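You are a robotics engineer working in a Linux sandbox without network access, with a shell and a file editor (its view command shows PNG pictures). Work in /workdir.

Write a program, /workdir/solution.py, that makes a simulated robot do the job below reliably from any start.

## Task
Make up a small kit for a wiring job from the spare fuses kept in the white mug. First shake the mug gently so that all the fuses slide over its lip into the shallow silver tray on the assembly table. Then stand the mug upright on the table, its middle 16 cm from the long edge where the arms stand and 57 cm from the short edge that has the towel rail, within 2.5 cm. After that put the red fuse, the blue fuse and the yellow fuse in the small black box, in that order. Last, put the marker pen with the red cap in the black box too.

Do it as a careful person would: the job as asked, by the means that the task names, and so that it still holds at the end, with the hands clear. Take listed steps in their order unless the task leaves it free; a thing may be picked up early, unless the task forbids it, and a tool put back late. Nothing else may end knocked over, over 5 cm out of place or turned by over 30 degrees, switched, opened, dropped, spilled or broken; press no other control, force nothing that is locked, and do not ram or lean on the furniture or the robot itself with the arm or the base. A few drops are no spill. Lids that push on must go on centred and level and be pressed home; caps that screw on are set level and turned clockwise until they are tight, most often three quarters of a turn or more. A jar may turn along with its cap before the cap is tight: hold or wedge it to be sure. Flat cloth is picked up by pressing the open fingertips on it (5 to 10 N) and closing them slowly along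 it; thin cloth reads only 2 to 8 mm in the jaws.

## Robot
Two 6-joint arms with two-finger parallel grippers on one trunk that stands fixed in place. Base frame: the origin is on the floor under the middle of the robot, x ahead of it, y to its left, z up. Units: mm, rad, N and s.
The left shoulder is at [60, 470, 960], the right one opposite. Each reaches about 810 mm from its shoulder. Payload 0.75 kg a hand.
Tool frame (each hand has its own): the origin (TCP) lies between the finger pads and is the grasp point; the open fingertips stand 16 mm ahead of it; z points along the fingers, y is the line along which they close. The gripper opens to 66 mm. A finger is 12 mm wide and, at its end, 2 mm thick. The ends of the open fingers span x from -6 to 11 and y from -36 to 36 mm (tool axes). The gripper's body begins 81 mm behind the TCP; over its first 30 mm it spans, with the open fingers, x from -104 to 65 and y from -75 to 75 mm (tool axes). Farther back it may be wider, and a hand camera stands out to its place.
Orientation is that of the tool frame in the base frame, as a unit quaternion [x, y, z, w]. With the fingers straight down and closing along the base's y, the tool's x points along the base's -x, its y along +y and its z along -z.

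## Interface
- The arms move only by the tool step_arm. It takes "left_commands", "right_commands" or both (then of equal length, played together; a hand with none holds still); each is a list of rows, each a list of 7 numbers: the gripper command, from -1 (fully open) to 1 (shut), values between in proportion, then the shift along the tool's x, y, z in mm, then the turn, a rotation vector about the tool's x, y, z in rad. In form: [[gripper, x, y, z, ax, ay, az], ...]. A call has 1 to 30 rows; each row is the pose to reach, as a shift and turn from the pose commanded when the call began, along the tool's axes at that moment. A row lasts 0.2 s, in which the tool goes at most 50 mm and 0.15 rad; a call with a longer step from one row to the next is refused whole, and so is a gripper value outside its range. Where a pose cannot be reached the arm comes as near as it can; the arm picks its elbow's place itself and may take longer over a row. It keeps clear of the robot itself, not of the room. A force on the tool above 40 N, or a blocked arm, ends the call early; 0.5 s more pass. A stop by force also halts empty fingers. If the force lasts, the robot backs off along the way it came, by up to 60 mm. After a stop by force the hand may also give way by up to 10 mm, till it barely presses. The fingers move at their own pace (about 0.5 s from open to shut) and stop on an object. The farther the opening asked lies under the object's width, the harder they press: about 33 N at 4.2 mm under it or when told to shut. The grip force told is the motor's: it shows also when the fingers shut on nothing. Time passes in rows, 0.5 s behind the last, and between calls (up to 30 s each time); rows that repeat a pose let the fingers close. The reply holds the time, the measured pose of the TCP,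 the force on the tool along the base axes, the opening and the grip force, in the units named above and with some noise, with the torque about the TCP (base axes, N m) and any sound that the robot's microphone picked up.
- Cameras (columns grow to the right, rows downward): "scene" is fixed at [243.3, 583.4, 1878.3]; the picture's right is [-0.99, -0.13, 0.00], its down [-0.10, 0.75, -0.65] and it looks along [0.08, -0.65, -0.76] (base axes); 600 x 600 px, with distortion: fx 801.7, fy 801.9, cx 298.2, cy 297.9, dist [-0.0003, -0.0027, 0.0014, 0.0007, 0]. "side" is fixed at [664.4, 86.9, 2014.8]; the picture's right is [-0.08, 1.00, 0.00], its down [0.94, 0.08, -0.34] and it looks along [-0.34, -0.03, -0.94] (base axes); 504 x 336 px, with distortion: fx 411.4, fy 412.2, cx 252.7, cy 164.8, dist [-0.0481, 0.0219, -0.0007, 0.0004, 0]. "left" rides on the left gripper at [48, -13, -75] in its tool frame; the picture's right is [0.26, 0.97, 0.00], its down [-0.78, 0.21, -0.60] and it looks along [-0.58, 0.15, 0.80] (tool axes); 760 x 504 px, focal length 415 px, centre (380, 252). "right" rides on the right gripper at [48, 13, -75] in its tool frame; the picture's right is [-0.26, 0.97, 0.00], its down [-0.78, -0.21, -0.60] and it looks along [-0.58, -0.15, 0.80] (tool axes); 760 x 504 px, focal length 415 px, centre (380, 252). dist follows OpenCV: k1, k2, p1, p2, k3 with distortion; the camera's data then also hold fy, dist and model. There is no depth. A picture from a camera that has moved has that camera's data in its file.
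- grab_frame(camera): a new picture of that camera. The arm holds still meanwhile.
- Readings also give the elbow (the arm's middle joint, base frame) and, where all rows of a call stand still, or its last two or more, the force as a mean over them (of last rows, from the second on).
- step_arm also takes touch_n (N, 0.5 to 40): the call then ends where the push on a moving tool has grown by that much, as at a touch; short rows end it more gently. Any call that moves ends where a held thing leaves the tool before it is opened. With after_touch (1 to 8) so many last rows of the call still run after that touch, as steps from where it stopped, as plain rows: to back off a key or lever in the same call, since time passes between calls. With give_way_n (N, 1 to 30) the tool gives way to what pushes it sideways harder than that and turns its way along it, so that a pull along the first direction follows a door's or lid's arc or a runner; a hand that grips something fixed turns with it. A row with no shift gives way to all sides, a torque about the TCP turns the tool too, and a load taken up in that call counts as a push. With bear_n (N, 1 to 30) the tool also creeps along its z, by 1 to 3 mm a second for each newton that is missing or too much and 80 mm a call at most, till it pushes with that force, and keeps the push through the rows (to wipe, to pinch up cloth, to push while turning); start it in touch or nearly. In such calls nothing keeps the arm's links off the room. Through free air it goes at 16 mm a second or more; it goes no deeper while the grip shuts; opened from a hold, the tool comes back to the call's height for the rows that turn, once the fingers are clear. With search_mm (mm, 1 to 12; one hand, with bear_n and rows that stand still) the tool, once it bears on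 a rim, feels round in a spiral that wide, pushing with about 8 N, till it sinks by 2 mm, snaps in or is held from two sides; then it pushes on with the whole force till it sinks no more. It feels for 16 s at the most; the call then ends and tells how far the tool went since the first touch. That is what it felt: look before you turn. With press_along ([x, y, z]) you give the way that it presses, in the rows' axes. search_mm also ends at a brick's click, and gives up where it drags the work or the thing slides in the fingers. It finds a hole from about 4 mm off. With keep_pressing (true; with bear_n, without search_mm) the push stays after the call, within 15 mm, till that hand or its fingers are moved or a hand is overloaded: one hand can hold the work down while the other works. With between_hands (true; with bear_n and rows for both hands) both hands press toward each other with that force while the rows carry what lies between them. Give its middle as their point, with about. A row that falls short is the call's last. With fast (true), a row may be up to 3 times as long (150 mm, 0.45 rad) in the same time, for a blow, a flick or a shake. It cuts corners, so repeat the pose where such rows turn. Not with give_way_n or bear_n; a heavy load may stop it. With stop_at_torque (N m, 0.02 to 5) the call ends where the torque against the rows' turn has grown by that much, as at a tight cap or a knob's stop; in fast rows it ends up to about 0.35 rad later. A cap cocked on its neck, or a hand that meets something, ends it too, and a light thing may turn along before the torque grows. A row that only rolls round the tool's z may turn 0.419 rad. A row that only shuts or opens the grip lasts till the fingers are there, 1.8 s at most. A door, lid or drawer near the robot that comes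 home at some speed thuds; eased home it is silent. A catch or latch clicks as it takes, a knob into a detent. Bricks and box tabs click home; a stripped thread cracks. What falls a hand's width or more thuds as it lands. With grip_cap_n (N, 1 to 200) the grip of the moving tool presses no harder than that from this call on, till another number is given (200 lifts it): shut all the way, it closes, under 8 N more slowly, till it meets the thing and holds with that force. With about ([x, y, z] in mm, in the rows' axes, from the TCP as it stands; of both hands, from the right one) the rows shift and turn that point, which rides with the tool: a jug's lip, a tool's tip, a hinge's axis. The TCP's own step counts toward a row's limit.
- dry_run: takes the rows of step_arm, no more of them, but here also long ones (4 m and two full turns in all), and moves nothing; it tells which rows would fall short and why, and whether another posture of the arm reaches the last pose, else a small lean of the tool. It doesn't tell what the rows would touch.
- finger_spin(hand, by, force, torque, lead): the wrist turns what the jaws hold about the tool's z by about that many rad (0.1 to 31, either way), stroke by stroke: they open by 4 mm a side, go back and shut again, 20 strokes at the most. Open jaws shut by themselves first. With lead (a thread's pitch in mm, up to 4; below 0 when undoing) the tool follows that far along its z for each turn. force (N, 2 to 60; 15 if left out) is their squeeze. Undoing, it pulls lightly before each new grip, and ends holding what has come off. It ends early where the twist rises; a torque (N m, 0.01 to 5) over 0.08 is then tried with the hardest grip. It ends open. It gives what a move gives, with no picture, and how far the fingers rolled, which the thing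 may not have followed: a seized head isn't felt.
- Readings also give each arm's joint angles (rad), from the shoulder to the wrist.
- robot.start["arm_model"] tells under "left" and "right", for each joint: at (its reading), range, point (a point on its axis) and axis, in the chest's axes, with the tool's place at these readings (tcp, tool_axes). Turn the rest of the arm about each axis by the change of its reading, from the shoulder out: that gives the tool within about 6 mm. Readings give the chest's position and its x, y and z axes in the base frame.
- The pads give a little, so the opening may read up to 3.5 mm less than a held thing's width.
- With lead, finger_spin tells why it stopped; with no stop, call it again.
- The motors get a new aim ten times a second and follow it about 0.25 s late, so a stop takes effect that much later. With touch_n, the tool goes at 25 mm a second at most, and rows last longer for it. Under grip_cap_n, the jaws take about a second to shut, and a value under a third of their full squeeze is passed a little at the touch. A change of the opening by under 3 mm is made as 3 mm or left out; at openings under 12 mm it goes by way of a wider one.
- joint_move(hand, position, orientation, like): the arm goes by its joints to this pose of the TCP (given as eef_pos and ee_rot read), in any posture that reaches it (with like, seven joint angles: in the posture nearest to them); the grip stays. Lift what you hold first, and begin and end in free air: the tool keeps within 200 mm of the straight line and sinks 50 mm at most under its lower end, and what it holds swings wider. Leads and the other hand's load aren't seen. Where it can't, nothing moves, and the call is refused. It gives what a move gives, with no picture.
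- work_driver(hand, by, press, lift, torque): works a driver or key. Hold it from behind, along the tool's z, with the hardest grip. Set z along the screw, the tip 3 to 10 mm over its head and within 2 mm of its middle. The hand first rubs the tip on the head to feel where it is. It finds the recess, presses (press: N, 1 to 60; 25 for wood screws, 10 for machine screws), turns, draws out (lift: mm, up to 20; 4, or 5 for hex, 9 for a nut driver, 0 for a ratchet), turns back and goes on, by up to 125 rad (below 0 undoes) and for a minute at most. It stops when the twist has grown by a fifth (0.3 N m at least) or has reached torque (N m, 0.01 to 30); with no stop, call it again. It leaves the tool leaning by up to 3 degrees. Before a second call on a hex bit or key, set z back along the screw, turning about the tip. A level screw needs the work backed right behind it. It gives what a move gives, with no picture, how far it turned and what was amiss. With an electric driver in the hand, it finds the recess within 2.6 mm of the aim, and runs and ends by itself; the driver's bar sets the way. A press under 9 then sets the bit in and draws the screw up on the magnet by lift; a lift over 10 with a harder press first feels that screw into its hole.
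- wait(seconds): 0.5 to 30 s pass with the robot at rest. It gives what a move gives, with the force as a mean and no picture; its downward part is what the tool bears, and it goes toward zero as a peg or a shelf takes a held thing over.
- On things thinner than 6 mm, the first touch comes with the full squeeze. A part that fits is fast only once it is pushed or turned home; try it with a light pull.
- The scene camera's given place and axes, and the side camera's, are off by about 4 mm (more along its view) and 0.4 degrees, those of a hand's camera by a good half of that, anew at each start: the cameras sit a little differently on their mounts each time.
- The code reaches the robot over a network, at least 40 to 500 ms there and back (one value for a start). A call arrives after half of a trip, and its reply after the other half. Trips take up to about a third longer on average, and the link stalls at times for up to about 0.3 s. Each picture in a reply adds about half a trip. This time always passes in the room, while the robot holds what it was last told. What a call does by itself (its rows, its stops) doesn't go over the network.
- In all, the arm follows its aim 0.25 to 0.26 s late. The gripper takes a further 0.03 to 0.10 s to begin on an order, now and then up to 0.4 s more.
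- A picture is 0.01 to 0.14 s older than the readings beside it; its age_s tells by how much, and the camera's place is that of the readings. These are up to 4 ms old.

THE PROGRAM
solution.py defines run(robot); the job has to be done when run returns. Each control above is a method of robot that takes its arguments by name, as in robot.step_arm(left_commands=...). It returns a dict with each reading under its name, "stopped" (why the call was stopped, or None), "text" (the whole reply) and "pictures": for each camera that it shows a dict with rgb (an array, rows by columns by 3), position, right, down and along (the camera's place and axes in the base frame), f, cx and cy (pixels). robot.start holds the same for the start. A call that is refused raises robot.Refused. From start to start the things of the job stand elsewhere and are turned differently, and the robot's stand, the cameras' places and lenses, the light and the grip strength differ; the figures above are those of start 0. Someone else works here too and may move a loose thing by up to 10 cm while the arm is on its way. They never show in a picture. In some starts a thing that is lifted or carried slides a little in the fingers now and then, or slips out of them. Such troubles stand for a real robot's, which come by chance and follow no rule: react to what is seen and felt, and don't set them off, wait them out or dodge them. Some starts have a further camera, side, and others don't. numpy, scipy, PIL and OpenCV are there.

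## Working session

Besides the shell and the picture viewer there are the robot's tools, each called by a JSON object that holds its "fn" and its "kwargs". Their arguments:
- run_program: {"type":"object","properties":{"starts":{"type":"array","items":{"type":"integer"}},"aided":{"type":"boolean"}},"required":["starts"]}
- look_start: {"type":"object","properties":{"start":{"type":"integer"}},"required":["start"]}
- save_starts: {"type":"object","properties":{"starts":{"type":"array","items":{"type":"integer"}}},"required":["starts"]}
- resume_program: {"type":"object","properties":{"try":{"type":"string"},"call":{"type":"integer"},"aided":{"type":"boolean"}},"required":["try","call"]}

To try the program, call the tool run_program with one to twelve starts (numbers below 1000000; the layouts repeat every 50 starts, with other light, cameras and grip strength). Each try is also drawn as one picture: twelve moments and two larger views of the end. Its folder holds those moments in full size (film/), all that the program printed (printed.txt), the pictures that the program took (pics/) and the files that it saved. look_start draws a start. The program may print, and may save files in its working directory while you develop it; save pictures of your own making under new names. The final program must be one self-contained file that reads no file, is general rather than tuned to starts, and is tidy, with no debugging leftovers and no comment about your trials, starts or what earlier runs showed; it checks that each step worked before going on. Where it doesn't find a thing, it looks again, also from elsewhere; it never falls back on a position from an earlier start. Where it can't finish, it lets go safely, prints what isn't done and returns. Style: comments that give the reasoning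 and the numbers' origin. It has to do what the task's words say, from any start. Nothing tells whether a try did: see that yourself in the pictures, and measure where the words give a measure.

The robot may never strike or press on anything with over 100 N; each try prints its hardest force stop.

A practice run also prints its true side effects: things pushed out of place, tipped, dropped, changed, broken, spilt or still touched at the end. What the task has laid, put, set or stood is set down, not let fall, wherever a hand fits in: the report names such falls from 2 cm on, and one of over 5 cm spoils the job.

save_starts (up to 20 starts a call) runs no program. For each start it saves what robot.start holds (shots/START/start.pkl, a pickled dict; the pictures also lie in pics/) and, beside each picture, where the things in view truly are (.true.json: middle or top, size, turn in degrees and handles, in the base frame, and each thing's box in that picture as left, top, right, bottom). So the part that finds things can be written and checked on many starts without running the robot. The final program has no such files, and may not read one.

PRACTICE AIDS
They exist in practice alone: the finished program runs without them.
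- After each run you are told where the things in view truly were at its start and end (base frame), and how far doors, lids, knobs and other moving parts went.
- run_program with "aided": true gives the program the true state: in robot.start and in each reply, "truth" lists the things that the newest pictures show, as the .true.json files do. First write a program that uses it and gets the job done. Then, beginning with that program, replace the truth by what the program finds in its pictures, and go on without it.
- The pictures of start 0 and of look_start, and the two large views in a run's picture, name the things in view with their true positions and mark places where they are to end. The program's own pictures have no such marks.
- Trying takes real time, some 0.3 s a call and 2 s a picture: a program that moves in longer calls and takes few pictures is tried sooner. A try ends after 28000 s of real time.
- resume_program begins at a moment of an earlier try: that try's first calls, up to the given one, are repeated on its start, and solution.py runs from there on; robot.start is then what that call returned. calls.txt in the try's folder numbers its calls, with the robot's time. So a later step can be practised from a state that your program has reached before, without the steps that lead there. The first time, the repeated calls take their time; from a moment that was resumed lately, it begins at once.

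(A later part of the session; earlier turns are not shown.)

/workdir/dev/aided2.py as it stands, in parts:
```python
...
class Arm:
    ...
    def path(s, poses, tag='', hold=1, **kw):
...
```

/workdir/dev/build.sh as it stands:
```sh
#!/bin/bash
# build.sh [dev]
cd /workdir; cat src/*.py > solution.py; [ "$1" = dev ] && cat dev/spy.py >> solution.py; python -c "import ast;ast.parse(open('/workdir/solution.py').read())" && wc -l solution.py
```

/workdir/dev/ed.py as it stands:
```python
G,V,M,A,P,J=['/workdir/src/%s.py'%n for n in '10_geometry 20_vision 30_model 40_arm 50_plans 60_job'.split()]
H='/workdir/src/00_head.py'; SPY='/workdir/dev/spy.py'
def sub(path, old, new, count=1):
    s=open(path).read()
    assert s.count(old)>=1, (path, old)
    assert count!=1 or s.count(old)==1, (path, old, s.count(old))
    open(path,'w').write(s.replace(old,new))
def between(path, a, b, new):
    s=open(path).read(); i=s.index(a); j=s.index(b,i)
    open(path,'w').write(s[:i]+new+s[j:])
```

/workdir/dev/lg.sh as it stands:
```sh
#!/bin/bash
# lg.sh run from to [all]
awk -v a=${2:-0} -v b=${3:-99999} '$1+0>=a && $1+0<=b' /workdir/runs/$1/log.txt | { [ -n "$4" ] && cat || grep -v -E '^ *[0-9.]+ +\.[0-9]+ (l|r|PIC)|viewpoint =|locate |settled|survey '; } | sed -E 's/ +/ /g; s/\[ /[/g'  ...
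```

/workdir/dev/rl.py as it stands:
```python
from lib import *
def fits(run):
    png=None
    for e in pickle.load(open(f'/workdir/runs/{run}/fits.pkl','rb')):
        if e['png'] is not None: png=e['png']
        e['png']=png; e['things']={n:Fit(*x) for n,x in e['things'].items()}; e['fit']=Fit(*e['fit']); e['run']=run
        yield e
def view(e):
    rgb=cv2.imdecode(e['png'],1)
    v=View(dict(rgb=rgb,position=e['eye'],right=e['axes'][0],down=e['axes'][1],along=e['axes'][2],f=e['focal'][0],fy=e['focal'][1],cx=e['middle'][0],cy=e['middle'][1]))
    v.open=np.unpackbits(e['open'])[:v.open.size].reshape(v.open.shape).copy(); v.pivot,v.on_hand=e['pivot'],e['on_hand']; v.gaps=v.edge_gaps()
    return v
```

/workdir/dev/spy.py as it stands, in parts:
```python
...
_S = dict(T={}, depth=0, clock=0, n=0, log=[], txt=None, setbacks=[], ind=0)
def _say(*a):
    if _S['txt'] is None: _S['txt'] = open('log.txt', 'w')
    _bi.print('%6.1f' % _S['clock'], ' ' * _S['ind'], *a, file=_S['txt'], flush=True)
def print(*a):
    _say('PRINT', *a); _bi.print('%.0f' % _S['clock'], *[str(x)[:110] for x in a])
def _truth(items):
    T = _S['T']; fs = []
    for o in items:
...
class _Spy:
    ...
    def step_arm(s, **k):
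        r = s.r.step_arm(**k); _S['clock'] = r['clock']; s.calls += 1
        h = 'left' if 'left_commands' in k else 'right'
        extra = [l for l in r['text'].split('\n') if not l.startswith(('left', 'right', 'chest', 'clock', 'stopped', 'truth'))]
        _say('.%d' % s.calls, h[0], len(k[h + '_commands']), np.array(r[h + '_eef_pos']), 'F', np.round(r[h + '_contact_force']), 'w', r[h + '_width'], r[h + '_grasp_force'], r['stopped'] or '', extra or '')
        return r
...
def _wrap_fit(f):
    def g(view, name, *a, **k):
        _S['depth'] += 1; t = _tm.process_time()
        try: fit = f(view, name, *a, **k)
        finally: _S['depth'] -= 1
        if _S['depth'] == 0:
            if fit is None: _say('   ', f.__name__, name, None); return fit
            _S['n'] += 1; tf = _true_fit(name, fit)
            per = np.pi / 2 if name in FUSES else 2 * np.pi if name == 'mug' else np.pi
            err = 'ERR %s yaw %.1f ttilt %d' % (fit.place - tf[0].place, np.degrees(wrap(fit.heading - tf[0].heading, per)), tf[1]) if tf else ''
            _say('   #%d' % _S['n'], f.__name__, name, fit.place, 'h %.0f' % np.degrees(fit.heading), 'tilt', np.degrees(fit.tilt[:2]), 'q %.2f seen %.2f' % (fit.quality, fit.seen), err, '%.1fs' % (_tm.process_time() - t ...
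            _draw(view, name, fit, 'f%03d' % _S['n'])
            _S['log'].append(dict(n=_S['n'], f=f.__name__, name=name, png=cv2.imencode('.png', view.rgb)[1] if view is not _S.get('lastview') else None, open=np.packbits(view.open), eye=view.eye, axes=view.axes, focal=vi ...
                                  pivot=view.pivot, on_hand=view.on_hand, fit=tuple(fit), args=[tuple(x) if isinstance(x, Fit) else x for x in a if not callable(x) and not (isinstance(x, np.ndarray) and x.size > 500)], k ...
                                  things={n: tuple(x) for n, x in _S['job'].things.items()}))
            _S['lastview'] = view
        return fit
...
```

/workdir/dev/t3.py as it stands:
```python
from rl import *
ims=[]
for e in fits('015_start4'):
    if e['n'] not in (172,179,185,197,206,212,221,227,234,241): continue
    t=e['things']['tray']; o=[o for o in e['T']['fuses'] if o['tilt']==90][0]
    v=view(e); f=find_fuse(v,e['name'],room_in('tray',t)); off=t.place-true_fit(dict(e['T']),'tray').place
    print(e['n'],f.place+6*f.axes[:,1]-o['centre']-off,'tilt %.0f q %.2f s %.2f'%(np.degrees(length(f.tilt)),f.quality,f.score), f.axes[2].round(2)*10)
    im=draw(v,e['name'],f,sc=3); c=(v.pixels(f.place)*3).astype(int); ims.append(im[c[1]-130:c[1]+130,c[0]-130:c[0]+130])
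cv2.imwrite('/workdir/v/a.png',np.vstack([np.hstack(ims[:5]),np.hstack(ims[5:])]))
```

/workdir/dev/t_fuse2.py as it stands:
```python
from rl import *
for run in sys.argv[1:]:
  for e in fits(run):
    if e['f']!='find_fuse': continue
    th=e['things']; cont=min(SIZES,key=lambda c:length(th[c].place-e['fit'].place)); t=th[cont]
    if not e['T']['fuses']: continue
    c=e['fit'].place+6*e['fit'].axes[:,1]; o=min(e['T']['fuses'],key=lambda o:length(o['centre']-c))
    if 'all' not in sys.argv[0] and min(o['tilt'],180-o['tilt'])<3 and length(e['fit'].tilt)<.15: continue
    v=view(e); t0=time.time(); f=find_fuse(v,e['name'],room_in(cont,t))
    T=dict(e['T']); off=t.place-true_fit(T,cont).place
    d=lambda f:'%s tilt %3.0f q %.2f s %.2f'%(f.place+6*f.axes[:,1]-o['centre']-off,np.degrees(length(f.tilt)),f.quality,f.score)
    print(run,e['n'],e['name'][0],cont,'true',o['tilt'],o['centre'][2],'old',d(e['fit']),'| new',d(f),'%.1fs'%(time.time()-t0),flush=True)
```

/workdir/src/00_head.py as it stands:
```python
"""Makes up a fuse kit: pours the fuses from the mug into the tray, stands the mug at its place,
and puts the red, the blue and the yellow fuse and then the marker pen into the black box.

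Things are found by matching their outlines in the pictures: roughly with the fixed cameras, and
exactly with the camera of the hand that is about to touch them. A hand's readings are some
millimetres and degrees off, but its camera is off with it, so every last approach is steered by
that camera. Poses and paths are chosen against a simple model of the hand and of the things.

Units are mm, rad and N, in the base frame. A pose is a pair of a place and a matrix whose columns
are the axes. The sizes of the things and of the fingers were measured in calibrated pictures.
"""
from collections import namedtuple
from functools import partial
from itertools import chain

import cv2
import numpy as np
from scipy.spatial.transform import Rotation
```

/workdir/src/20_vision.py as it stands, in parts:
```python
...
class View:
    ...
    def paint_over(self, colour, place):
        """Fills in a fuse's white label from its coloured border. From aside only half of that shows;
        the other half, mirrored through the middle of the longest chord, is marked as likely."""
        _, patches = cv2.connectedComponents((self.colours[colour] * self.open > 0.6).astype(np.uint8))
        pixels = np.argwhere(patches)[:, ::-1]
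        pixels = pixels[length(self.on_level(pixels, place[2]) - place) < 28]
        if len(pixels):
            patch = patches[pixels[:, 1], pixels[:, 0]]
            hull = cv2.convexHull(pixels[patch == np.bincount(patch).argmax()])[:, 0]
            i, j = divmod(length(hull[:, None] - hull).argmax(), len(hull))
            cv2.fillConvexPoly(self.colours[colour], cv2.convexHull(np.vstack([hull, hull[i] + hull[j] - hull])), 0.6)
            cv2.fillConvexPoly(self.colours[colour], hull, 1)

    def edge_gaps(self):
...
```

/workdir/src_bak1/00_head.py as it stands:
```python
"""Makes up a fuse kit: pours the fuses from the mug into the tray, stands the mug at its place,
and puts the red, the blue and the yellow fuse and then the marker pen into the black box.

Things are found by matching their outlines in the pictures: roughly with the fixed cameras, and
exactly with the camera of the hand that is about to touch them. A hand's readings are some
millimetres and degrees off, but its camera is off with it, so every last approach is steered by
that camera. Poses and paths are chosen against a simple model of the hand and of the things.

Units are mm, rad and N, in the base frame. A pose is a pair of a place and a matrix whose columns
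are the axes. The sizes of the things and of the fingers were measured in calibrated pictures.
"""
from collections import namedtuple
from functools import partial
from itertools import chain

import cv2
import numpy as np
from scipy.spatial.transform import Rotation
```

View /workdir/v/a.png

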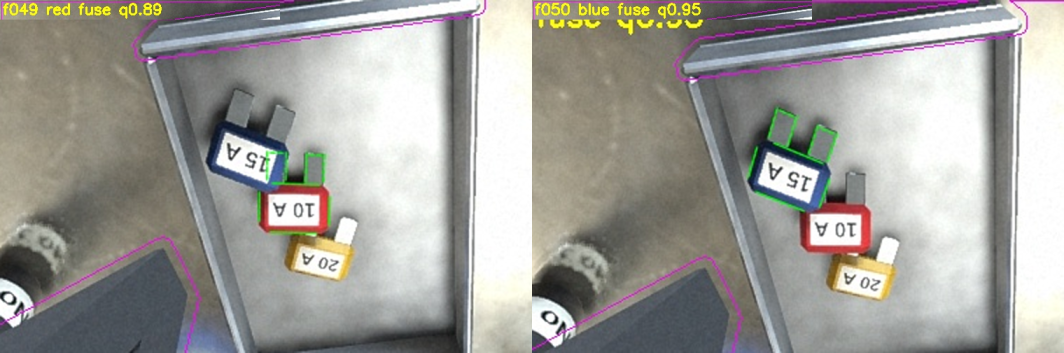

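```bash
cd /workdir && python - <<'E'
import sys; sys.path.insert(0,'/workdir/dev')
from ed import *
sub(V,'''        """Fills in a fuse's white label from its coloured border. From aside only half of that shows;
        the other half, mirrored through the middle of the longest chord, is marked as likely."""''','''        """Fills in a fuse's white label from its coloured border. From aside only an L of that shows,
        which is made whole by mirroring it through the middle of its longest chord."""''')
sub(V,'''            cv2.fillConvexPoly(self.colours[colour], cv2.convexHull(np.vstack([hull, hull[i] + hull[j] - hull])), 0.6)
            cv2.fillConvexPoly(self.colours[colour], hull, 1)
''','''            whole = cv2.convexHull(np.vstack([hull, hull[i] + hull[j] - hull]))
            print('ratio %.2f' % (cv2.contourArea(whole) / max(cv2.contourArea(hull), 1)), end=' ')
            cv2.fillConvexPoly(self.colours[colour], whole if cv2.contourArea(whole) > 1.2 * cv2.contourArea(hull) else hull, 1)
''')
E
cd dev; export OMP_NUM_THREADS=1 OPENBLAS_NUM_THREADS=1; python t3.py > /tmp/a.txt & python t_fuse2.py  015_start3 014_start2| sed 's/old.*|//' | cut -c1-170; wait; cat /tmp/a.txt; sed -i "/print('ratio/d" ../src/20_vision.py
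```

```text
ratio 1.10 015_start3 40 r tray true 20 933.0  new [-1.5  0.5  4.8] tilt  13 q 0.93 s 0.91 1.9s
ratio 1.02 015_start3 41 b tray true 20 934.0  new [-1.8  0.5  5.4] tilt  15 q 0.95 s 0.93 1.9s
ratio 1.09 015_start3 49 r tray true 20 933.0  new [-0.3 -0.2  3.8] tilt  12 q 0.89 s 0.88 1.8s
ratio 1.03 015_start3 50 b tray true 20 934.0  new [-0.2 -0.1  3.2] tilt   8 q 0.95 s 0.94 1.9s
ratio 1.08 014_start2 26 r tray true 16 933.0  new [ 3.7  0.6 -1.8] tilt  17 q 0.93 s 0.91 1.7s
ratio 1.12 014_start2 35 r tray true 16 933.0  new [ 2.8  1.5 -1.8] tilt  19 q 0.92 s 0.90 1.9s
ratio 1.10 014_start2 41 r tray true 16 933.0  new [ 3.7  0.5 -2.4] tilt  15 q 0.93 s 0.91 2.1s
ratio 1.14 014_start2 48 r tray true 17 933.0  new [-0.7 -1.5  3.4] tilt  19 q 0.92 s 0.90 1.9s
ratio 1.10 014_start2 54 r tray true 17 933.0  new [-0.6 -1.3  3.4] tilt  20 q 0.93 s 0.90 1.8s
ratio 1.08 014_start2 61 r tray true 19 933.0  new [0.8 0.7 0.1] tilt  21 q 0.94 s 0.91 1.7s
ratio 1.08 014_start2 70 r tray true 15 932.0  new [ 1.9  1.1 -2.4] tilt  15 q 0.94 s 0.92 1.9s
ratio 1.12 014_start2 139 r box true 0 928.0  new [  0.5 -46.2   7.2] tilt  91 q 0.84 s 0.77 1.7s
ratio 1.28 014_start2 140 b box true 180 928.0  new [-0.3  0.6 -0.6] tilt   2 q 0.90 s 0.89 1.8s
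ratio 1.62 014_start2 141 y box true 0 928.0  new [11.6 -1.  12.2] tilt  84 q 0.84 s 0.79 1.8s
ratio 1.39 172 [-1.3  0.1  3. ] tilt 92 q 0.92 s 0.86 [ 1.  -9.9 -0.3]
ratio 1.44 179 [-1.4 -0.3  3. ] tilt 91 q 0.91 s 0.85 [ -0.1 -10.   -0.2]
ratio 1.47 185 [-2.3  1.6  3. ] tilt 90 q 0.89 s 0.83 [  0.1 -10.   -0. ]
ratio 1.33 197 [-1.2  1.1  0.8] tilt 90 q 0.93 s 0.87 [ -0.1 -10.    0. ]
ratio 1.32 206 [ 1.   0.6 -0.7] tilt 86 q 0.93 s 0.87 [  0.3 -10.    0.7]
ratio 1.36 212 [ 1.1  3.  -1.9] tilt 88 q 0.91 s 0.85 [ -0.1 -10.    0.3]
ratio 1.31 221 [-1.4 -0.1  2.9] tilt 91 q 0.94 s 0.88 [  0.  -10.   -0.2]
ratio 1.38 227 [ 0.2  2.2 -1.9] tilt 99 q 0.85 s 0.79 [-1.3 -9.8 -1.6]
ratio 1.07 234 [-0.3  0.6  1.9] tilt 87 q 0.95 s 0.89 [ -0.1 -10.    0.6]
ratio 1.34 241 [-0.6  1.1  1.5] tilt 82 q 0.89 s 0.83 [-1.  -9.9  1.4]
```

```bash
cd /workdir && dev/build.sh dev && python -m pyflakes solution.py 2>/dev/null | head
```

```text
1426 solution.py
```

{"fn": "run_program", "kwargs": {"starts": [0,1,4,5,17,34,7,8], "aided": true}}

```text
start 0: the program ran to its end; ended at 181 s after 91 calls; force stops 17, the hardest at 40 N; side effects: mug tipped; mug is still touched; picture: runs/017_start0/film.png
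truly, at the start (base frame, mm): mug middle [462.0, 80.0, 967.0], turned 180.0 degrees; parts tray middle [520.0, -98.0, 935.0], turned -94.0 degrees; assembly table top [732.0, -273.0, 920.0], turned -90.0 degrees; fuse middle [482.0, 68.0, 931.0], turned -90.0 degrees; parts tray middle [389.0, -360.0, 947.0], turned -6.0 degrees; fuse middle [482.0, 95.0, 943.0], turned -98.0 degrees; marker pen middle [365.0, -116.0, 929.0], turned 88.0 degrees; radiator cap middle [620.0, 385.0, 935.0], turned -10.0 degrees; cap tester pump handle middle [706.0, 470.0, 1063.0], turned to -0.0 degrees (shut 0.0, open 35.0); fuel injector middle [625.0, -220.0, 995.0], turned -90.0 degrees
truly, at the end (base frame, mm): mug middle [458.0, -164.0, 1014.0], turned -142.0 degrees; parts tray middle [520.0, -98.0, 935.0], turned -94.0 degrees; assembly table top [732.0, -273.0, 920.0], turned -90.0 degrees; fuse middle [447.0, -171.0, 975.0], turned -28.0 degrees; parts tray middle [389.0, -360.0, 947.0], turned -6.0 degrees; fuse middle [469.0, -144.0, 974.0], turned -54.0 degrees; marker pen middle [365.0, -116.0, 929.0], turned 88.0 degrees; fuel injector middle [625.0, -220.0, 995.0], turned -90.0 degrees; spanner middle [625.0, -30.0, 923.0], turned -86.0 degrees; piston middle [720.0, -330.0, 972.0], turned -70.0 degrees; tappet middle [707.0, -240.0, 947.0], turned -90.0 degrees; tappet middle [711.0, -195.0, 947.0], turned -90.0 degrees; tappet middle [715.0, -150.0, 947.0], turned -90.0 degrees; sponge middle [635.0, -450.0, 936.0]; fitted oil filter middle [750.0, -60.0, 1028.0], turned -90.0 degrees; test port plug middle [750.0, 25.0, 973.0], turned -90.0 degrees
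truly, parts that move: cap tester pump handle turns from 0 (shut) to 35 (open) degrees: -0 at the start, -0 to -0 on the way, -0 at the end; cap tester bleed button slides from 0 (shut) to 6 (open) mm: -0 at the start, -0 to -0 on the way, -0 at the end; ring filer crank turns from 0 (shut) to 360 (open) degrees: 0 at the start, 0 to 0 on the way, 0 at the end
83 Setback: the left arm was stopped: stopped in row 10 (left hand): the force on the tool passed its limit at 40 N (the r
91 Setback: the left arm was stopped: stopped in row 5 (left hand): the force on the tool passed its limit at 40 N (the re
96 Setback: the left arm was stopped: stopped in row 5 (left hand): the force on the tool passed its limit at 40 N (the re
101 Setback: the left arm was stopped: stopped in row 7 (left hand): the force on the tool passed its limit at 40 N (the re
107 Setback: the left arm was stopped: stopped in row 7 (left hand): the force on the tool passed its limit at 40 N (the re
112 Setback: the left arm was stopped: stopped in row 8 (left hand): the force on the tool passed its limit at 40 N (the re
118 Setback: the left arm was stopped: stopped in row 8 (left hand): the force on the tool passed its limit at 40 N (the re
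123 Setback: the left arm was stopped: stopped in row 8 (left hand): the force on the tool passed its limit at 40 N (the re
129 Setback: the left arm was stopped: stopped in row 7 (left hand): the force on the tool passed its limit at 40 N (the re
134 Setback: the left arm was stopped: stopped in row 7 (left hand): the force on the tool passed its limit at 40 N (the re
140 Setback: the left arm was stopped: stopped in row 8 (left hand): the force on the tool passed its limit at 40 N (the re
146 Setback: the left arm was stopped: stopped in row 9 (left hand): the force on the tool passed its limit at 40 N (the re
152 Setback: the left arm was stopped: stopped in row 8 (left hand): the force on the tool passed its limit at 40 N (the re
158 Setback: the left arm was stopped: stopped in row 9 (left hand): the force on the tool passed its limit at 40 N (the re
163 Setback: the left arm was stopped: stopped in row 9 (left hand): the force on the tool passed its limit at 40 N (the re
172 Setback: the left arm was stopped: stopped in row 7 (left hand): the force on the tool passed its limit at 40 N (the re
181 Setback: the left arm was stopped: stopped in row 8 (left hand): the force on the tool passed its limit at 40 N (the re
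181 Not done: shake the fuses into the tray; stand the mug at its place; put the red fuse in the box; put the blue
181 RESULT mug axis [ -17.4 -265.2] cpu 17

start 1: the program ran to its end; ended at 274 s after 122 calls; force stops 13, the hardest at 40 N; side effects: none; picture: runs/017_start1/film.png
truly, at the start (base frame, mm): mug middle [412.0, 30.0, 967.0], turned 180.0 degrees; parts tray middle [477.0, -122.0, 935.0], turned 92.0 degrees; assembly table top [682.0, -323.0, 920.0], turned -90.0 degrees; fuse middle [432.0, 18.0, 931.0], turned -90.0 degrees; parts tray middle [406.0, -349.0, 947.0], turned 73.0 degrees; fuse middle [432.0, 45.0, 943.0], turned -98.0 degrees; marker pen middle [292.0, -158.0, 929.0], turned -84.0 degrees; cap tester pump handle middle [656.0, 420.0, 1063.0], turned to -0.0 degrees (shut 0.0, open 35.0); radiator cap middle [570.0, 335.0, 935.0], turned -10.0 degrees; fuel injector middle [575.0, -270.0, 995.0], turned -90.0 degrees; cap tester bleed button middle [634.0, 464.0, 941.0], slid to -0.0 (shut 0.0, open 6.0); spanner middle [575.0, -80.0, 923.0], turned -86.0 degrees
truly, at the end (base frame, mm): mug middle [417.0, 27.0, 967.0], turned 164.0 degrees; parts tray middle [476.0, -122.0, 935.0], turned 92.0 degrees; assembly table top [682.0, -323.0, 920.0], turned -90.0 degrees; fuse middle [461.0, -115.0, 944.0], turned -179.0 degrees; parts tray middle [406.0, -349.0, 947.0], turned 73.0 degrees; fuse middle [497.0, -140.0, 928.0], turned -130.0 degrees; fuse middle [484.0, -102.0, 928.0], turned -1.0 degrees; marker pen middle [292.0, -158.0, 929.0], turned -84.0 degrees; sponge middle [585.0, -500.0, 936.0]; cap tester pump handle middle [656.0, 420.0, 1063.0], turned to -0.0 degrees (shut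 0.0, open 35.0); radiator cap middle [570.0, 335.0, 935.0], turned -10.0 degrees; fuel injector middle [575.0, -270.0, 995.0], turned -90.0 degrees; cap tester bleed button middle [634.0, 464.0, 941.0], slid to -0.0 (shut 0.0, open 6.0); piston middle [670.0, -380.0, 972.0], turned -70.0 degrees; tappet middle [657.0, -290.0, 947.0], turned -90.0 degrees
truly, parts that move: cap tester pump handle turns from 0 (shut) to 35 (open) degrees: -0 at the start, -0 to -0 on the way, -0 at the end; cap tester bleed button slides from 0 (shut) to 6 (open) mm: -0 at the start, -0 to -0 on the way, -0 at the end; ring filer crank turns from 0 (shut) to 360 (open) degrees: 0 at the start, 0 to 0 on the way, 0 at the end
106 Setback: the left arm was stopped: out of reach
111 Setback: the left arm was stopped: stopped in row 3 (left hand): the force on the tool passed its limit at 40 N (the re
120 Setback: the left arm was stopped: stopped in row 3 (left hand): the force on the tool passed its limit at 40 N (the re
125 Setback: the left arm was stopped: stopped in row 5 (left hand): the force on the tool passed its limit at 40 N (the re
130 Setback: the left arm was stopped: stopped in row 6 (left hand): the force on the tool passed its limit at 40 N (the re
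136 Setback: the left arm was stopped: stopped in row 10 (left hand): the force on the tool passed its limit at 40 N (the r
142 Setback: the left arm was stopped: stopped in row 9 (left hand): the force on the tool passed its limit at 40 N (the re
147 Setback: the left arm was stopped: stopped in row 7 (left hand): the force on the tool passed its limit at 40 N (the re
152 Setback: the left arm was stopped: stopped in row 7 (left hand): the force on the tool passed its limit at 40 N (the re
210 Setback: the left arm was stopped: stopped in row 3 (left hand): the force on the tool passed its limit at 40 N (the re
215 Setback: the left arm was stopped: stopped in row 5 (left hand): the force on the tool passed its limit at 40 N (the re
220 Setback: the left arm was stopped: stopped in row 6 (left hand): the force on the tool passed its limit at 40 N (the re
226 Setback: the left arm was stopped: stopped in row 8 (left hand): the force on the tool passed its limit at 40 N (the re
231 Setback: the left arm was stopped: stopped in row 8 (left hand): the force on the tool passed its limit at 40 N (the re
274 Not done: shake the fuses into the tray; stand the mug at its place; put the red fuse in the box; put the blue
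274 RESULT mug axis [ 7.9 -3. ] cpu 24

start 4: the program crashed; ended at 649 s after 334 calls; force stops 0; side effects: none; picture: runs/017_start4/film.png
truly, at the start (base frame, mm): mug middle [412.0, 130.0, 967.0], turned -180.0 degrees; parts tray middle [462.0, -25.0, 935.0], turned -71.0 degrees; assembly table top [682.0, -223.0, 920.0], turned -90.0 degrees; fuse middle [432.0, 118.0, 931.0], turned -90.0 degrees; parts tray middle [398.0, -315.0, 947.0], turned 106.0 degrees; fuse middle [432.0, 145.0, 943.0], turned -98.0 degrees; marker pen middle [307.0, -24.0, 929.0], turned -125.0 degrees; radiator cap middle [570.0, 435.0, 935.0], turned -10.0 degrees; sponge middle [585.0, -400.0, 936.0]; cap tester pump handle middle [656.0, 520.0, 1063.0], turned to -0.0 degrees (shut 0.0, open 35.0); cap tester bleed button middle [634.0, 564.0, 941.0], slid to -0.0 (shut 0.0, open 6.0); fuel injector middle [575.0, -170.0, 995.0], turned -90.0 degrees
truly, at the end (base frame, mm): mug middle [426.0, 130.0, 967.0], turned 134.0 degrees; parts tray middle [463.0, -22.0, 935.0], turned -72.0 degrees; assembly table top [682.0, -223.0, 920.0], turned -90.0 degrees; fuse middle [423.0, -310.0, 928.0], turned 170.0 degrees; parts tray middle [401.0, -311.0, 947.0], turned 106.0 degrees; fuse middle [385.0, -290.0, 928.0], turned 40.0 degrees; fuse middle [367.0, -325.0, 928.0], turned -165.0 degrees; marker pen middle [402.0, -308.0, 941.0], turned 144.0 degrees; radiator cap middle [570.0, 435.0, 935.0], turned -10.0 degrees; sponge middle [585.0, -400.0, 936.0]; fuel injector middle [575.0, -170.0, 995.0], turned -90.0 degrees
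truly, parts that move: cap tester pump handle turns from 0 (shut) to 35 (open) degrees: -0 at the start, -0 to -0 on the way, -0 at the end; cap tester bleed button slides from 0 (shut) to 6 (open) mm: -0 at the start, -0 to -0 on the way, -0 at the end; ring filer crank turns from 0 (shut) to 360 (open) degrees: 0 at the start, 0 to 0 on the way, 0 at the end
649 All done.
Traceback (most recent call last):
  File "solution.py", line 1424, in run
    _pk.dump(_S['log'], open('fits.pkl', 'wb'))
    ~~~~~~~~^^^^^^^^^^^^^^^^^^^^^^^^^^^^^^^^^^^
_pickle.PicklingError: Can't pickle <class '<run_path>.Solid'>: import of module '<run_path>' failed

start 5: the program crashed; ended at 487 s after 238 calls; force stops 0; side effects: none; picture: runs/017_start5/film.png
truly, at the start (base frame, mm): mug middle [462.0, 130.0, 967.0], turned -180.0 degrees; parts tray middle [470.0, -75.0, 935.0], turned 108.0 degrees; assembly table top [732.0, -223.0, 920.0], turned -90.0 degrees; fuse middle [482.0, 118.0, 931.0], turned -90.0 degrees; parts tray middle [464.0, -280.0, 947.0], turned -65.0 degrees; fuse middle [482.0, 143.0, 936.0], turned -90.0 degrees; fuse middle [482.0, 145.0, 943.0], turned -98.0 degrees; marker pen middle [348.0, -147.0, 929.0], turned -96.0 degrees; sponge middle [635.0, -400.0, 936.0]
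truly, at the end (base frame, mm): mug middle [471.0, 130.0, 967.0], turned 176.0 degrees; parts tray middle [472.0, -75.0, 935.0], turned 109.0 degrees; assembly table top [732.0, -223.0, 920.0], turned -90.0 degrees; fuse middle [481.0, -305.0, 928.0], turned -157.0 degrees; parts tray middle [465.0, -280.0, 947.0], turned -65.0 degrees; fuse middle [455.0, -269.0, 928.0], turned -140.0 degrees; fuse middle [486.0, -252.0, 928.0], turned -55.0 degrees; marker pen middle [464.0, -281.0, 940.0], turned -105.0 degrees; radiator cap middle [620.0, 435.0, 935.0], turned -10.0 degrees; sponge middle [635.0, -400.0, 936.0]; cap tester pump handle middle [706.0, 520.0, 1063.0], turned to -0.0 degrees (shut 0.0, open 35.0); cap tester bleed button middle [684.0, 564.0, 941.0], slid to -0.0 (shut 0.0, open 6.0)
truly, parts that move: cap tester pump handle turns from 0 (shut) to 35 (open) degrees: -0 at the start, -0 to -0 on the way, -0 at the end; cap tester bleed button slides from 0 (shut) to 6 (open) mm: -0 at the start, -0 to -0 on the way, -0 at the end; ring filer crank turns from 0 (shut) to 360 (open) degrees: 0 at the start, 0 to 0 on the way, 0 at the end
487 All done.
Traceback (most recent call last):
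  File "solution.py", line 1424, in run
    _pk.dump(_S['log'], open('fits.pkl', 'wb'))
    ~~~~~~~~^^^^^^^^^^^^^^^^^^^^^^^^^^^^^^^^^^^
_pickle.PicklingError: Can't pickle <class '<run_path>.Solid'>: import of module '<run_path>' failed

start 17: the program crashed; ended at 768 s after 307 calls; force stops 0; side effects: table tray was pushed out of place; picture: runs/017_start17/film.png
truly, at the start (base frame, mm): mug middle [512.0, 130.0, 967.0], turned -180.0 degrees; parts tray middle [558.0, -14.0, 935.0], turned 175.0 degrees; assembly table top [783.0, -223.0, 920.0], turned -90.0 degrees; fuse middle [532.0, 118.0, 931.0], turned -90.0 degrees; parts tray middle [451.0, -207.0, 947.0], turned -31.0 degrees; fuse middle [532.0, 145.0, 943.0], turned -98.0 degrees; marker pen middle [410.0, -23.0, 929.0], turned -71.0 degrees; sponge middle [685.0, -400.0, 936.0]
truly, at the end (base frame, mm): mug middle [584.0, 136.0, 967.0], turned 153.0 degrees; parts tray middle [554.0, -71.0, 935.0], turned 170.0 degrees; assembly table top [783.0, -223.0, 920.0], turned -90.0 degrees; fuse middle [601.0, -110.0, 933.0], turned 15.0 degrees; parts tray middle [451.0, -207.0, 947.0], turned -31.0 degrees; fuse middle [583.0, -86.0, 928.0], turned -119.0 degrees; fuse middle [554.0, -62.0, 928.0], turned -64.0 degrees; marker pen middle [452.0, -12.0, 928.0], turned -84.0 degrees; sponge middle [685.0, -400.0, 936.0]
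truly, parts that move: cap tester bleed button slides from 0 (shut) to 6 (open) mm: -0 at the start, -0 to -0 on the way, -0 at the end; ring filer crank turns from 0 (shut) to 360 (open) degrees: 0 at the start, 0 to 0 on the way, 0 at the end
212 Setback: a finger landed beside the red fuse on something else
250 Setback: the blue fuse isn't where it was
287 Setback: the red fuse isn't where it was
322 Setback: the red fuse isn't where it was
359 Setback: the red fuse isn't where it was
394 Setback: the red fuse isn't where it was
426 Setback: the red fuse isn't where it was
476 Setback: a finger landed beside the red fuse on something else
508 Setback: the red fuse isn't where it was
559 Setback: a finger landed beside the red fuse on something else
604 Setback: a finger landed beside the red fuse on something else
712 Setback: the fingers missed the red fuse
758 Setback: a finger landed beside the red fuse on something else
768 Not done: put the red fuse in the box; put the blue fuse in the box; put the yellow fuse in the box; put the p
Traceback (most recent call last):
  File "solution.py", line 1424, in run
    _pk.dump(_S['log'], open('fits.pkl', 'wb'))
    ~~~~~~~~^^^^^^^^^^^^^^^^^^^^^^^^^^^^^^^^^^^
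_pickle.PicklingError: Can't pickle <class '<run_path>.Solid'>: import of module '<run_path>' failed

start 34: the program crashed; ended at 1069 s after 456 calls; force stops 0; side effects: none; picture: runs/017_start34/film.png
truly, at the start (base frame, mm): mug middle [562.0, 180.0, 967.0], turned -180.0 degrees; parts tray middle [567.0, 22.0, 935.0], turned -76.0 degrees; assembly table top [832.0, -173.0, 920.0], turned -90.0 degrees; fuse middle [582.0, 168.0, 931.0], turned -90.0 degrees; parts tray middle [581.0, -200.0, 947.0], turned -83.0 degrees; fuse middle [582.0, 193.0, 936.0], turned -90.0 degrees; fuse middle [582.0, 195.0, 943.0], turned -98.0 degrees; marker pen middle [450.0, -45.0, 929.0], turned 75.0 degrees
truly, at the end (base frame, mm): mug middle [567.0, 168.0, 967.0], turned 153.0 degrees; parts tray middle [553.0, 3.0, 935.0], turned -79.0 degrees; assembly table top [832.0, -173.0, 920.0], turned -90.0 degrees; fuse middle [612.0, -199.0, 928.0], turned 93.0 degrees; parts tray middle [586.0, -198.0, 947.0], turned -85.0 degrees; fuse middle [579.0, -193.0, 928.0], turned -173.0 degrees; fuse middle [598.0, -161.0, 928.0], turned 45.0 degrees; marker pen middle [596.0, -196.0, 940.0], turned 60.0 degrees
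truly, parts that move: cap tester pump handle turns from 0 (shut) to 35 (open) degrees: -0 at the start, -0 to -0 on the way, -0 at the end; cap tester bleed button slides from 0 (shut) to 6 (open) mm: -0 at the start, -0 to -0 on the way, -0 at the end; ring filer crank turns from 0 (shut) to 360 (open) degrees: 0 at the start, 0 to 0 on the way, 0 at the end
314 Setback: a finger landed beside the blue fuse on something else
364 Setback: a finger landed beside the blue fuse on something else
410 Setback: a finger landed beside the blue fuse on something else
536 Setback: the yellow fuse isn't where it was
579 Setback: a finger landed beside the yellow fuse on something else
621 Setback: a finger landed beside the yellow fuse on something else
652 Setback: the yellow fuse isn't where it was
702 Setback: a finger landed beside the yellow fuse on something else
735 Setback: the yellow fuse isn't where it was
779 Setback: a finger landed beside the yellow fuse on something else
1069 All done.
Traceback (most recent call last):
  File "solution.py", line 1424, in run
    _pk.dump(_S['log'], open('fits.pkl', 'wb'))
    ~~~~~~~~^^^^^^^^^^^^^^^^^^^^^^^^^^^^^^^^^^^
_pickle.PicklingError: Can't pickle <class '<run_path>.Solid'>: import of module '<run_path>' failed

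start 7: the program crashed; ended at 590 s after 297 calls; force stops 0; side effects: none; picture: runs/017_start7/film.png
truly, at the start (base frame, mm): mug middle [462.0, 80.0, 967.0], turned -180.0 degrees; parts tray middle [492.0, -68.0, 935.0], turned 65.0 degrees; assembly table top [732.0, -272.0, 920.0], turned -90.0 degrees; fuse middle [482.0, 68.0, 931.0], turned -90.0 degrees; parts tray middle [391.0, -293.0, 947.0], turned -119.0 degrees; fuse middle [482.0, 95.0, 943.0], turned -98.0 degrees; marker pen middle [350.0, -39.0, 929.0], turned 86.0 degrees; radiator cap middle [620.0, 385.0, 935.0], turned -10.0 degrees; sponge middle [635.0, -450.0, 936.0]; cap tester bleed button middle [684.0, 514.0, 941.0], slid to -0.0 (shut 0.0, open 6.0); fuel injector middle [625.0, -220.0, 995.0], turned -90.0 degrees
truly, at the end (base frame, mm): mug middle [476.0, 77.0, 967.0], turned 171.0 degrees; parts tray middle [487.0, -70.0, 935.0], turned 65.0 degrees; assembly table top [732.0, -272.0, 920.0], turned -90.0 degrees; fuse middle [385.0, -280.0, 928.0], turned -140.0 degrees; parts tray middle [389.0, -296.0, 947.0], turned -119.0 degrees; fuse middle [424.0, -287.0, 928.0], turned -105.0 degrees; fuse middle [367.0, -315.0, 928.0], turned -32.0 degrees; marker pen middle [394.0, -292.0, 940.0], turned 17.0 degrees; radiator cap middle [620.0, 385.0, 935.0], turned -10.0 degrees; sponge middle [635.0, -450.0, 936.0]; fuel injector middle [625.0, -220.0, 995.0], turned -90.0 degrees
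truly, parts that move: cap tester bleed button slides from 0 (shut) to 6 (open) mm: -0 at the start, -0 to -0 on the way, -0 at the end; ring filer crank turns from 0 (shut) to 360 (open) degrees: 0 at the start, 0 to 0 on the way, 0 at the end
313 Setback: the yellow fuse isn't where it was
354 Setback: a finger landed beside the yellow fuse on something else
383 Setback: the yellow fuse isn't where it was
412 Setback: the yellow fuse isn't where it was
590 All done.
Traceback (most recent call last):
  File "solution.py", line 1424, in run
    _pk.dump(_S['log'], open('fits.pkl', 'wb'))
    ~~~~~~~~^^^^^^^^^^^^^^^^^^^^^^^^^^^^^^^^^^^
_pickle.PicklingError: Can't pickle <class '<run_path>.Solid'>: import of module '<run_path>' failed

start 8: the program crashed; ended at 803 s after 319 calls; force stops 0; side effects: none; picture: runs/017_start8/film.png
truly, at the start (base frame, mm): mug middle [412.0, 130.0, 967.0], turned -180.0 degrees; parts tray middle [452.0, -1.0, 935.0], turned -17.0 degrees; assembly table top [682.0, -223.0, 920.0], turned -90.0 degrees; fuse middle [432.0, 118.0, 931.0], turned -90.0 degrees; parts tray middle [436.0, -316.0, 947.0], turned 162.0 degrees; fuse middle [432.0, 143.0, 936.0], turned -90.0 degrees; fuse middle [432.0, 145.0, 943.0], turned -98.0 degrees; marker pen middle [326.0, -153.0, 929.0], turned -170.0 degrees; sponge middle [585.0, -400.0, 936.0]; fuel injector middle [575.0, -170.0, 995.0], turned -90.0 degrees; spanner middle [575.0, 20.0, 923.0], turned -86.0 degrees
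truly, at the end (base frame, mm): mug middle [418.0, 120.0, 967.0], turned -168.0 degrees; parts tray middle [451.0, 7.0, 935.0], turned -24.0 degrees; assembly table top [682.0, -223.0, 920.0], turned -90.0 degrees; fuse middle [436.0, -330.0, 928.0], turned 105.0 degrees; parts tray middle [436.0, -316.0, 947.0], turned 162.0 degrees; fuse middle [406.0, 52.0, 928.0], turned 160.0 degrees; fuse middle [441.0, -1.0, 928.0], turned -22.0 degrees; marker pen middle [326.0, -153.0, 929.0], turned -170.0 degrees; radiator cap middle [570.0, 435.0, 935.0], turned -10.0 degrees; sponge middle [585.0, -400.0, 936.0]; cap tester pump handle middle [656.0, 520.0, 1063.0], turned to -0.0 degrees (shut 0.0, open 35.0); cap tester bleed button middle [634.0, 564.0, 941.0], slid to -0.0 (shut 0.0, open 6.0); fuel injector middle [575.0, -170.0, 995.0], turned -90.0 degrees
truly, parts that move: cap tester pump handle turns from 0 (shut) to 35 (open) degrees: -0 at the start, -0 to -0 on the way, -0 at the end; cap tester bleed button slides from 0 (shut) to 6 (open) mm: -0 at the start, -0 to -0 on the way, -0 at the end; ring filer crank turns from 0 (shut) to 360 (open) degrees: 0 at the start, 0 to 0 on the way, 0 at the end
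289 Setback: the blue fuse isn't where it was
343 Setback: the fingers missed the blue fuse
382 Setback: the blue fuse isn't where it was
419 Setback: the blue fuse isn't where it was
513 Setback: a finger landed beside the blue fuse on something else
551 Setback: the blue fuse isn't where it was
723 Setback: the blue fuse isn't where it was
757 Setback: the blue fuse isn't where it was
791 Setback: the blue fuse isn't where it was
803 Not done: put the blue fuse in the box; put the yellow fuse in the box; put the pen in the box; check that the
Traceback (most recent call last):
  File "solution.py", line 1424, in run
    _pk.dump(_S['log'], open('fits.pkl', 'wb'))
    ~~~~~~~~^^^^^^^^^^^^^^^^^^^^^^^^^^^^^^^^^^^
_pickle.PicklingError: Can't pickle <class '<run_path>.Solid'>: import of module '<run_path>' failed
```

```bash
cd /workdir && python - <<'E'
import sys; sys.path.insert(0,'/workdir/dev')
from ed import *
sub(SPY,"tuple(x) if isinstance(x, Fit) else x for x in a","tuple(x) if isinstance(x, tuple) else x for x in a")
sub(SPY,"kw=k, T=","kw={n: tuple(x) if isinstance(x, tuple) else x for n, x in k.items()}, T=")
sub(SPY,"_say('PRINT', *a); _bi.print('%.0f' % _S['clock'], *[str(x)[:110] for x in a])","""_say('PRINT', *a)
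    if a[0] == 'Setback:': _S['setbacks'].append('%.0f' % _S['clock'])
    else: _bi.print(*[str(x)[:50] for x in a], 'setbacks', len(_S['setbacks']))""")
sub(SPY,"r['stopped'] or '', extra or '')","'J', np.round(np.array(r[h + '_joint angles'])[[1, 3, 5]] * 100).astype(int), (r['stopped'] or '')[:60], extra or '')")
E
W=210 dev/lg.sh 017_start0 56 92 all | grep -v viewpoint | cut -c1-210; W=210 dev/lg.sh 017_start1 72 112 all | grep -v viewpoint | cut -c1-210
```

```text
 56.4 .27 l 14 [402.8 72.5 1027.1] F [-1. -0. -13.] w 10.4 33.4 
 56.4 .28 PIC left
 56.4 check_grip left _
 56.4 #12 refine mug [473. 73.6 969.2] h -177 tilt [0.4 4.4] q 0.77 seen 0.18 ERR [-3. -0.8 1.7] yaw -1.2 ttilt 5 0.6s
 56.4 LOAD mug [453.1 72.7 1012.9] tilt 4.4 true(last pic) {'centre': [457.0, 73.0, 1015.0], 'tilt': 5, 'yaw': -176.0}
 56.4 LOAD mug [453.1 72.7 1012.9] tilt 4.4 true(last pic) {'centre': [457.0, 73.0, 1015.0], 'tilt': 5, 'yaw': -176.0}
 56.4 swing_mug [525.4 72.7 0.1 0. 0. ] 12
 59.3 .29 l 4 [414.7 68.6 1042.6] F [-15. 10. -6.] w 10.4 33.0 
 59.3 LOAD mug [465.9 68.6 1032.2] tilt 0.4 true(last pic) {'centre': [457.0, 73.0, 1015.0], 'tilt': 5, 'yaw': -176.0}
 59.3 locate right tray
 62.8 .30 r 13 [424.9 -128.7 1077.5] F [-16. -15. -11.] w 66.0 0.0 
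 62.8 .31 PIC right
 62.8 #13 search tray [520.8 -103. 914.7] h 86 tilt [-1.3 -0.6] q 0.90 seen 0.74 ERR [0.8 -5. -5.3] yaw 0.1 ttilt 0 0.5s
 62.8 pour = [] 6.4 
 62.8 post_watch []
 68.3 .32 r 12 [486.2 -266.8 1111.7] F [20. 8. 9.] w 66.0 0.0 
 68.3 .33 PIC right
 68.3 #14 refine tray [520.7 -98.5 920.6] h 86 tilt [-2.8 0.8] q 0.88 seen 0.83 ERR [0.7 -0.5 0.6] yaw -0.1 ttilt 0 0.3s
 68.3 post_watch = _ _ 
 68.3 swing_mug [501.9 -100.2 0.8 0. 1.5] 12
 74.7 .34 l 21 [468.7 -129.8 1082.9] F [-17. 18. -2.] w 10.1 33.1 
 74.7 LOAD mug [467.4 -134.3 1030.9] tilt 82.9 true(last pic) {'centre': [471.0, 69.0, 1035.0], 'tilt': 2, 'yaw': -176.0}
 74.7 .35 PIC right
 74.7 #15 tray_stays True seen 0.45 drop 0.02 true mug [471.0, -134.0, 1032.0] 83 read [467.4 -134.3 1030.9] fuses [[450.0, -160.0, 997.0], [457.0, -139.0, 999.0]]
 74.7 swing_mug [498.9 -144.1 0.8 0. 1.7] 4
 79.0 .36 l 12 [481.1 -156.8 1078.4] F [-13. 17. 0.] w 10.1 33.7 
 79.0 LOAD mug [470.2 -170.9 1029.3] tilt 98.2 true(last pic) {'centre': [471.0, -134.0, 1032.0], 'tilt': 83, 'yaw': -145.0}
 79.0 .37 PIC right
 79.0 #16 tray_stays True seen 0.33 drop 0.00 true mug [474.0, -170.0, 1032.0] 99 read [470.2 -170.9 1029.3] fuses [[448.0, -202.0, 1006.0], [470.0, -163.0, 987.0]]
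 79.0 swing_mug [501.9 -100.2 0.8 0. 1.9] 4
 82.8 .38 l 22 [485. -150.3 1059. ] F [-16. 19. -2.] w 10.1 33.2 stopped in row 10 (left hand): the force on the tool passed its limit at 40 N (the readings are from after the stop); the commanded pose is now t
 82.8 PRINT Setback: the left arm was stopped: stopped in row 10 (left hand): the force on the tool passed its limit at 40 N (the readings are from after the stop); the commanded pose is now the measured one
 82.8 recover 
 84.5 .39 l 4 [485. -150.5 1059.3] F [-10. 13. -2.] w 10.1 33.0 ['stops so far: 1, the hardest at 40 N']
 86.1 .40 r 4 [485. -267.6 1113.6] F [-4. -1. -4.] w 66.0 0.1 ['stops so far: 1, the hardest at 40 N']
 86.1 pour 
 86.1 swing_mug [498.9 -144.1 0.8 0. 1.5] 12
 88.9 .41 l 10 [461.6 -177. 1074.8] F [-16. 18. 0.] w 10.1 33.5 ['stops so far: 1, the hardest at 40 N']
 88.9 LOAD mug [459.1 -181.7 1022.8] tilt 84.1 true(last pic) {'centre': [474.0, -170.0, 1032.0], 'tilt': 99, 'yaw': 53.0}
 88.9 swing_mug [525.4 72.7 0.1 0. 0. ] 12
 90.7 .42 l 30 [461.3 -173.5 1061.7] F [6. -5. 0.] w 10.1 32.9 stopped in row 5 (left hand): the force on the tool passed its limit at 40 N (the readings are from after the stop); the commanded pose is now the 
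 90.7 PRINT Setback: the left arm was stopped: stopped in row 5 (left hand): the force on the tool passed its limit at 40 N (the readings are from after the stop); the commanded pose is now the measured one
 90.7 recover 
 73.7 .34 l 20 [418.4 -151.7 1082.3] F [-10. 17. -0.] w 9.8 29.8 
 73.7 LOAD mug [413.3 -151.6 1029.8] tilt 83.3 true(last pic) {'centre': [423.0, 27.0, 1036.0], 'tilt': 4, 'yaw': -174.0}
 73.7 .35 PIC right
 73.7 #15 tray_stays True seen 0.58 drop 0.03 true mug [413.0, -147.0, 1035.0] 89 read [413.3 -151.6 1029.8] fuses [[386.0, -171.0, 1003.0], [393.0, -150.0, 1004.0]]
 73.7 swing_mug [457.9 -164.3 0.7 0. 1.7] 4
 77.9 .36 l 13 [442.6 -181.8 1078.9] F [-15. 20. 0.] w 9.8 29.8 
 77.9 LOAD mug [427.4 -189.5 1029. ] tilt 97.6 true(last pic) {'centre': [413.0, -147.0, 1035.0], 'tilt': 89, 'yaw': -61.0}
 77.9 .37 PIC right
 77.9 #16 tray_stays True seen 0.49 drop 0.07 true mug [428.0, -185.0, 1036.0] 104 read [427.4 -189.5 1029. ] fuses [[417.0, -198.0, 995.0], [497.0, -139.0, 929.0], [437.0, -173.0, 986.0]]
 77.9 swing_mug [454.7 -120.4 0.7 0. 1.9] 4
 84.1 .38 l 22 [456.2 -125.8 1074.8] F [19. -22. -7.] w 9.8 30.3 
 84.1 LOAD mug [434.8 -137.6 1028.1] tilt 106.4 true(last pic) {'centre': [428.0, -185.0, 1036.0], 'tilt': 104, 'yaw': 16.0}
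 84.1 .39 PIC right
 84.1 #17 tray_stays True seen 0.56 drop 0.07 true mug [435.0, -133.0, 1035.0] 112 read [434.8 -137.6 1028.1] fuses [[461.0, -114.0, 944.0], [498.0, -140.0, 928.0], [484.0, -101.0, 928.0]]
 84.1 swing_mug [457.9 -164.3 0.7 0. 2. ] 4
 89.9 .40 l 22 [464.1 -161.2 1087.3] F [-11. 18. -1.] w 9.8 30.2 
 89.9 LOAD mug [438.5 -177. 1044. ] tilt 113.7 true(last pic) {'centre': [435.0, -133.0, 1035.0], 'tilt': 112, 'yaw': 23.0}
 89.9 .41 PIC right
 89.9 #18 tray_stays True seen 0.52 drop 0.06 true mug [440.0, -172.0, 1052.0] 120 read [438.5 -177. 1044. ] fuses [[461.0, -114.0, 944.0], [498.0, -140.0, 928.0], [484.0, -101.0, 928.0]]
 89.9 swing_mug [454.7 -120.4 0.7 0. 2.1] 4
 96.6 .42 l 26 [482.7 -105.3 1071.5] F [20. -21. -9.] w 9.8 30.3 
 96.6 LOAD mug [452.3 -124.8 1033.1] tilt 122.1 true(last pic) {'centre': [440.0, -172.0, 1052.0], 'tilt': 120, 'yaw': 28.0}
 96.6 .43 PIC right
 96.6 #19 tray_stays True seen 0.56 drop 0.05 true mug [454.0, -120.0, 1040.0] 128 read [452.3 -124.8 1033.1] fuses [[461.0, -114.0, 944.0], [498.0, -140.0, 928.0], [484.0, -101.0, 928.0]]
 96.6 swing_mug [457.9 -164.3 0.7 0. 2.3] 4
 102.8 .44 l 23 [488.1 -142.1 1081.2] F [-17. 22. 0.] w 9.8 30.3 
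 102.8 LOAD mug [453.9 -164.7 1048. ] tilt 130.0 true(last pic) {'centre': [454.0, -120.0, 1040.0], 'tilt': 128, 'yaw': 30.0}
 102.8 swing_mug [457.9 -164.3 0.7 0. 1.5] 12
 106.3 .45 l 14 [424.3 -200. 1054.1] F [9. -12. -18.] w 9.8 29.9 
 106.3 PRINT Setback: the left arm was stopped: out of reach
 106.3 recover 
 108.0 .46 l 4 [424.2 -199.9 1055.8] F [10. -14. -18.] w 9.8 30.3 
 109.6 .47 r 4 [487.4 -294.8 1119.4] F [6. 2. 1.] w 66.1 0.0 
 109.6 pour 
 109.6 swing_mug [457.9 -164.3 0.7 0. 1.5] 12
 111.0 .48 l 21 [427.5 -195.4 1064. ] F [-2. 5. -1.] w 9.8 30.1 stopped in row 3 (left hand): the force on the tool passed its limit at 40 N (the readings are from after the stop); the commanded pose is now the
 111.0 PRINT Setback: the left arm was stopped: stopped in row 3 (left hand): the force on the tool passed its limit at 40 N (the readings are from after the stop); the commanded pose is now the measured one
 111.0 recover 
```

```bash
cd /workdir/dev && cat t_arm.py; grep -h -E "^ *[0-9.]+ +\.[0-9]+ r " ../runs/017_start{17,34,8}/log.txt | sed -E 's/.*F \[([^]]*)\].*/\1/' | awk '{f=sqrt($1*$1+$2*$2+$3*$3); h[int(f/4)*4]++} END {for (k in h) print k, h[k]}' | sort -n | tr '\n' ';'
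```

```text
from t_plan import *
for s in eval(sys.argv[1]):
    L,Rr,th=setup(s); o='%2d mug %s tray %s'%(s,th['mug'].place[:2].astype(int),th['tray'].place[:2].astype(int))
    for a in (L,Rr):
        p=Planner(a,sol(th,['mug'])).handle(th['mug']); put(a,p); a.width=10; o+=' | %s handle '%a.side[0]+hp(p)+' e%.2f'%a.at[2]
        m=th['mug']; D=rot(np.cross(UP,-flat(m.heading))*8*DEGREE); a.take_on('mug',p.place+D@(m.place-p.place),D@m.axes)
        st,c=Planner(a,sol(th,['mug'])).pour(upright_stance(m.place,m.heading),th['tray']); J=a.joints(*a.holding_at(*mug_poses(st)))
        o+=' pour %5.1f way %4.0f spin %3.0f e%.2f'%(c,*np.degrees(st[0,2:4]),J[:,2].min())
    print(o,flush=True)
0 14;4 142;8 101;12 60;16 62;20 120;24 78;28 30;32 11;36 1;
```

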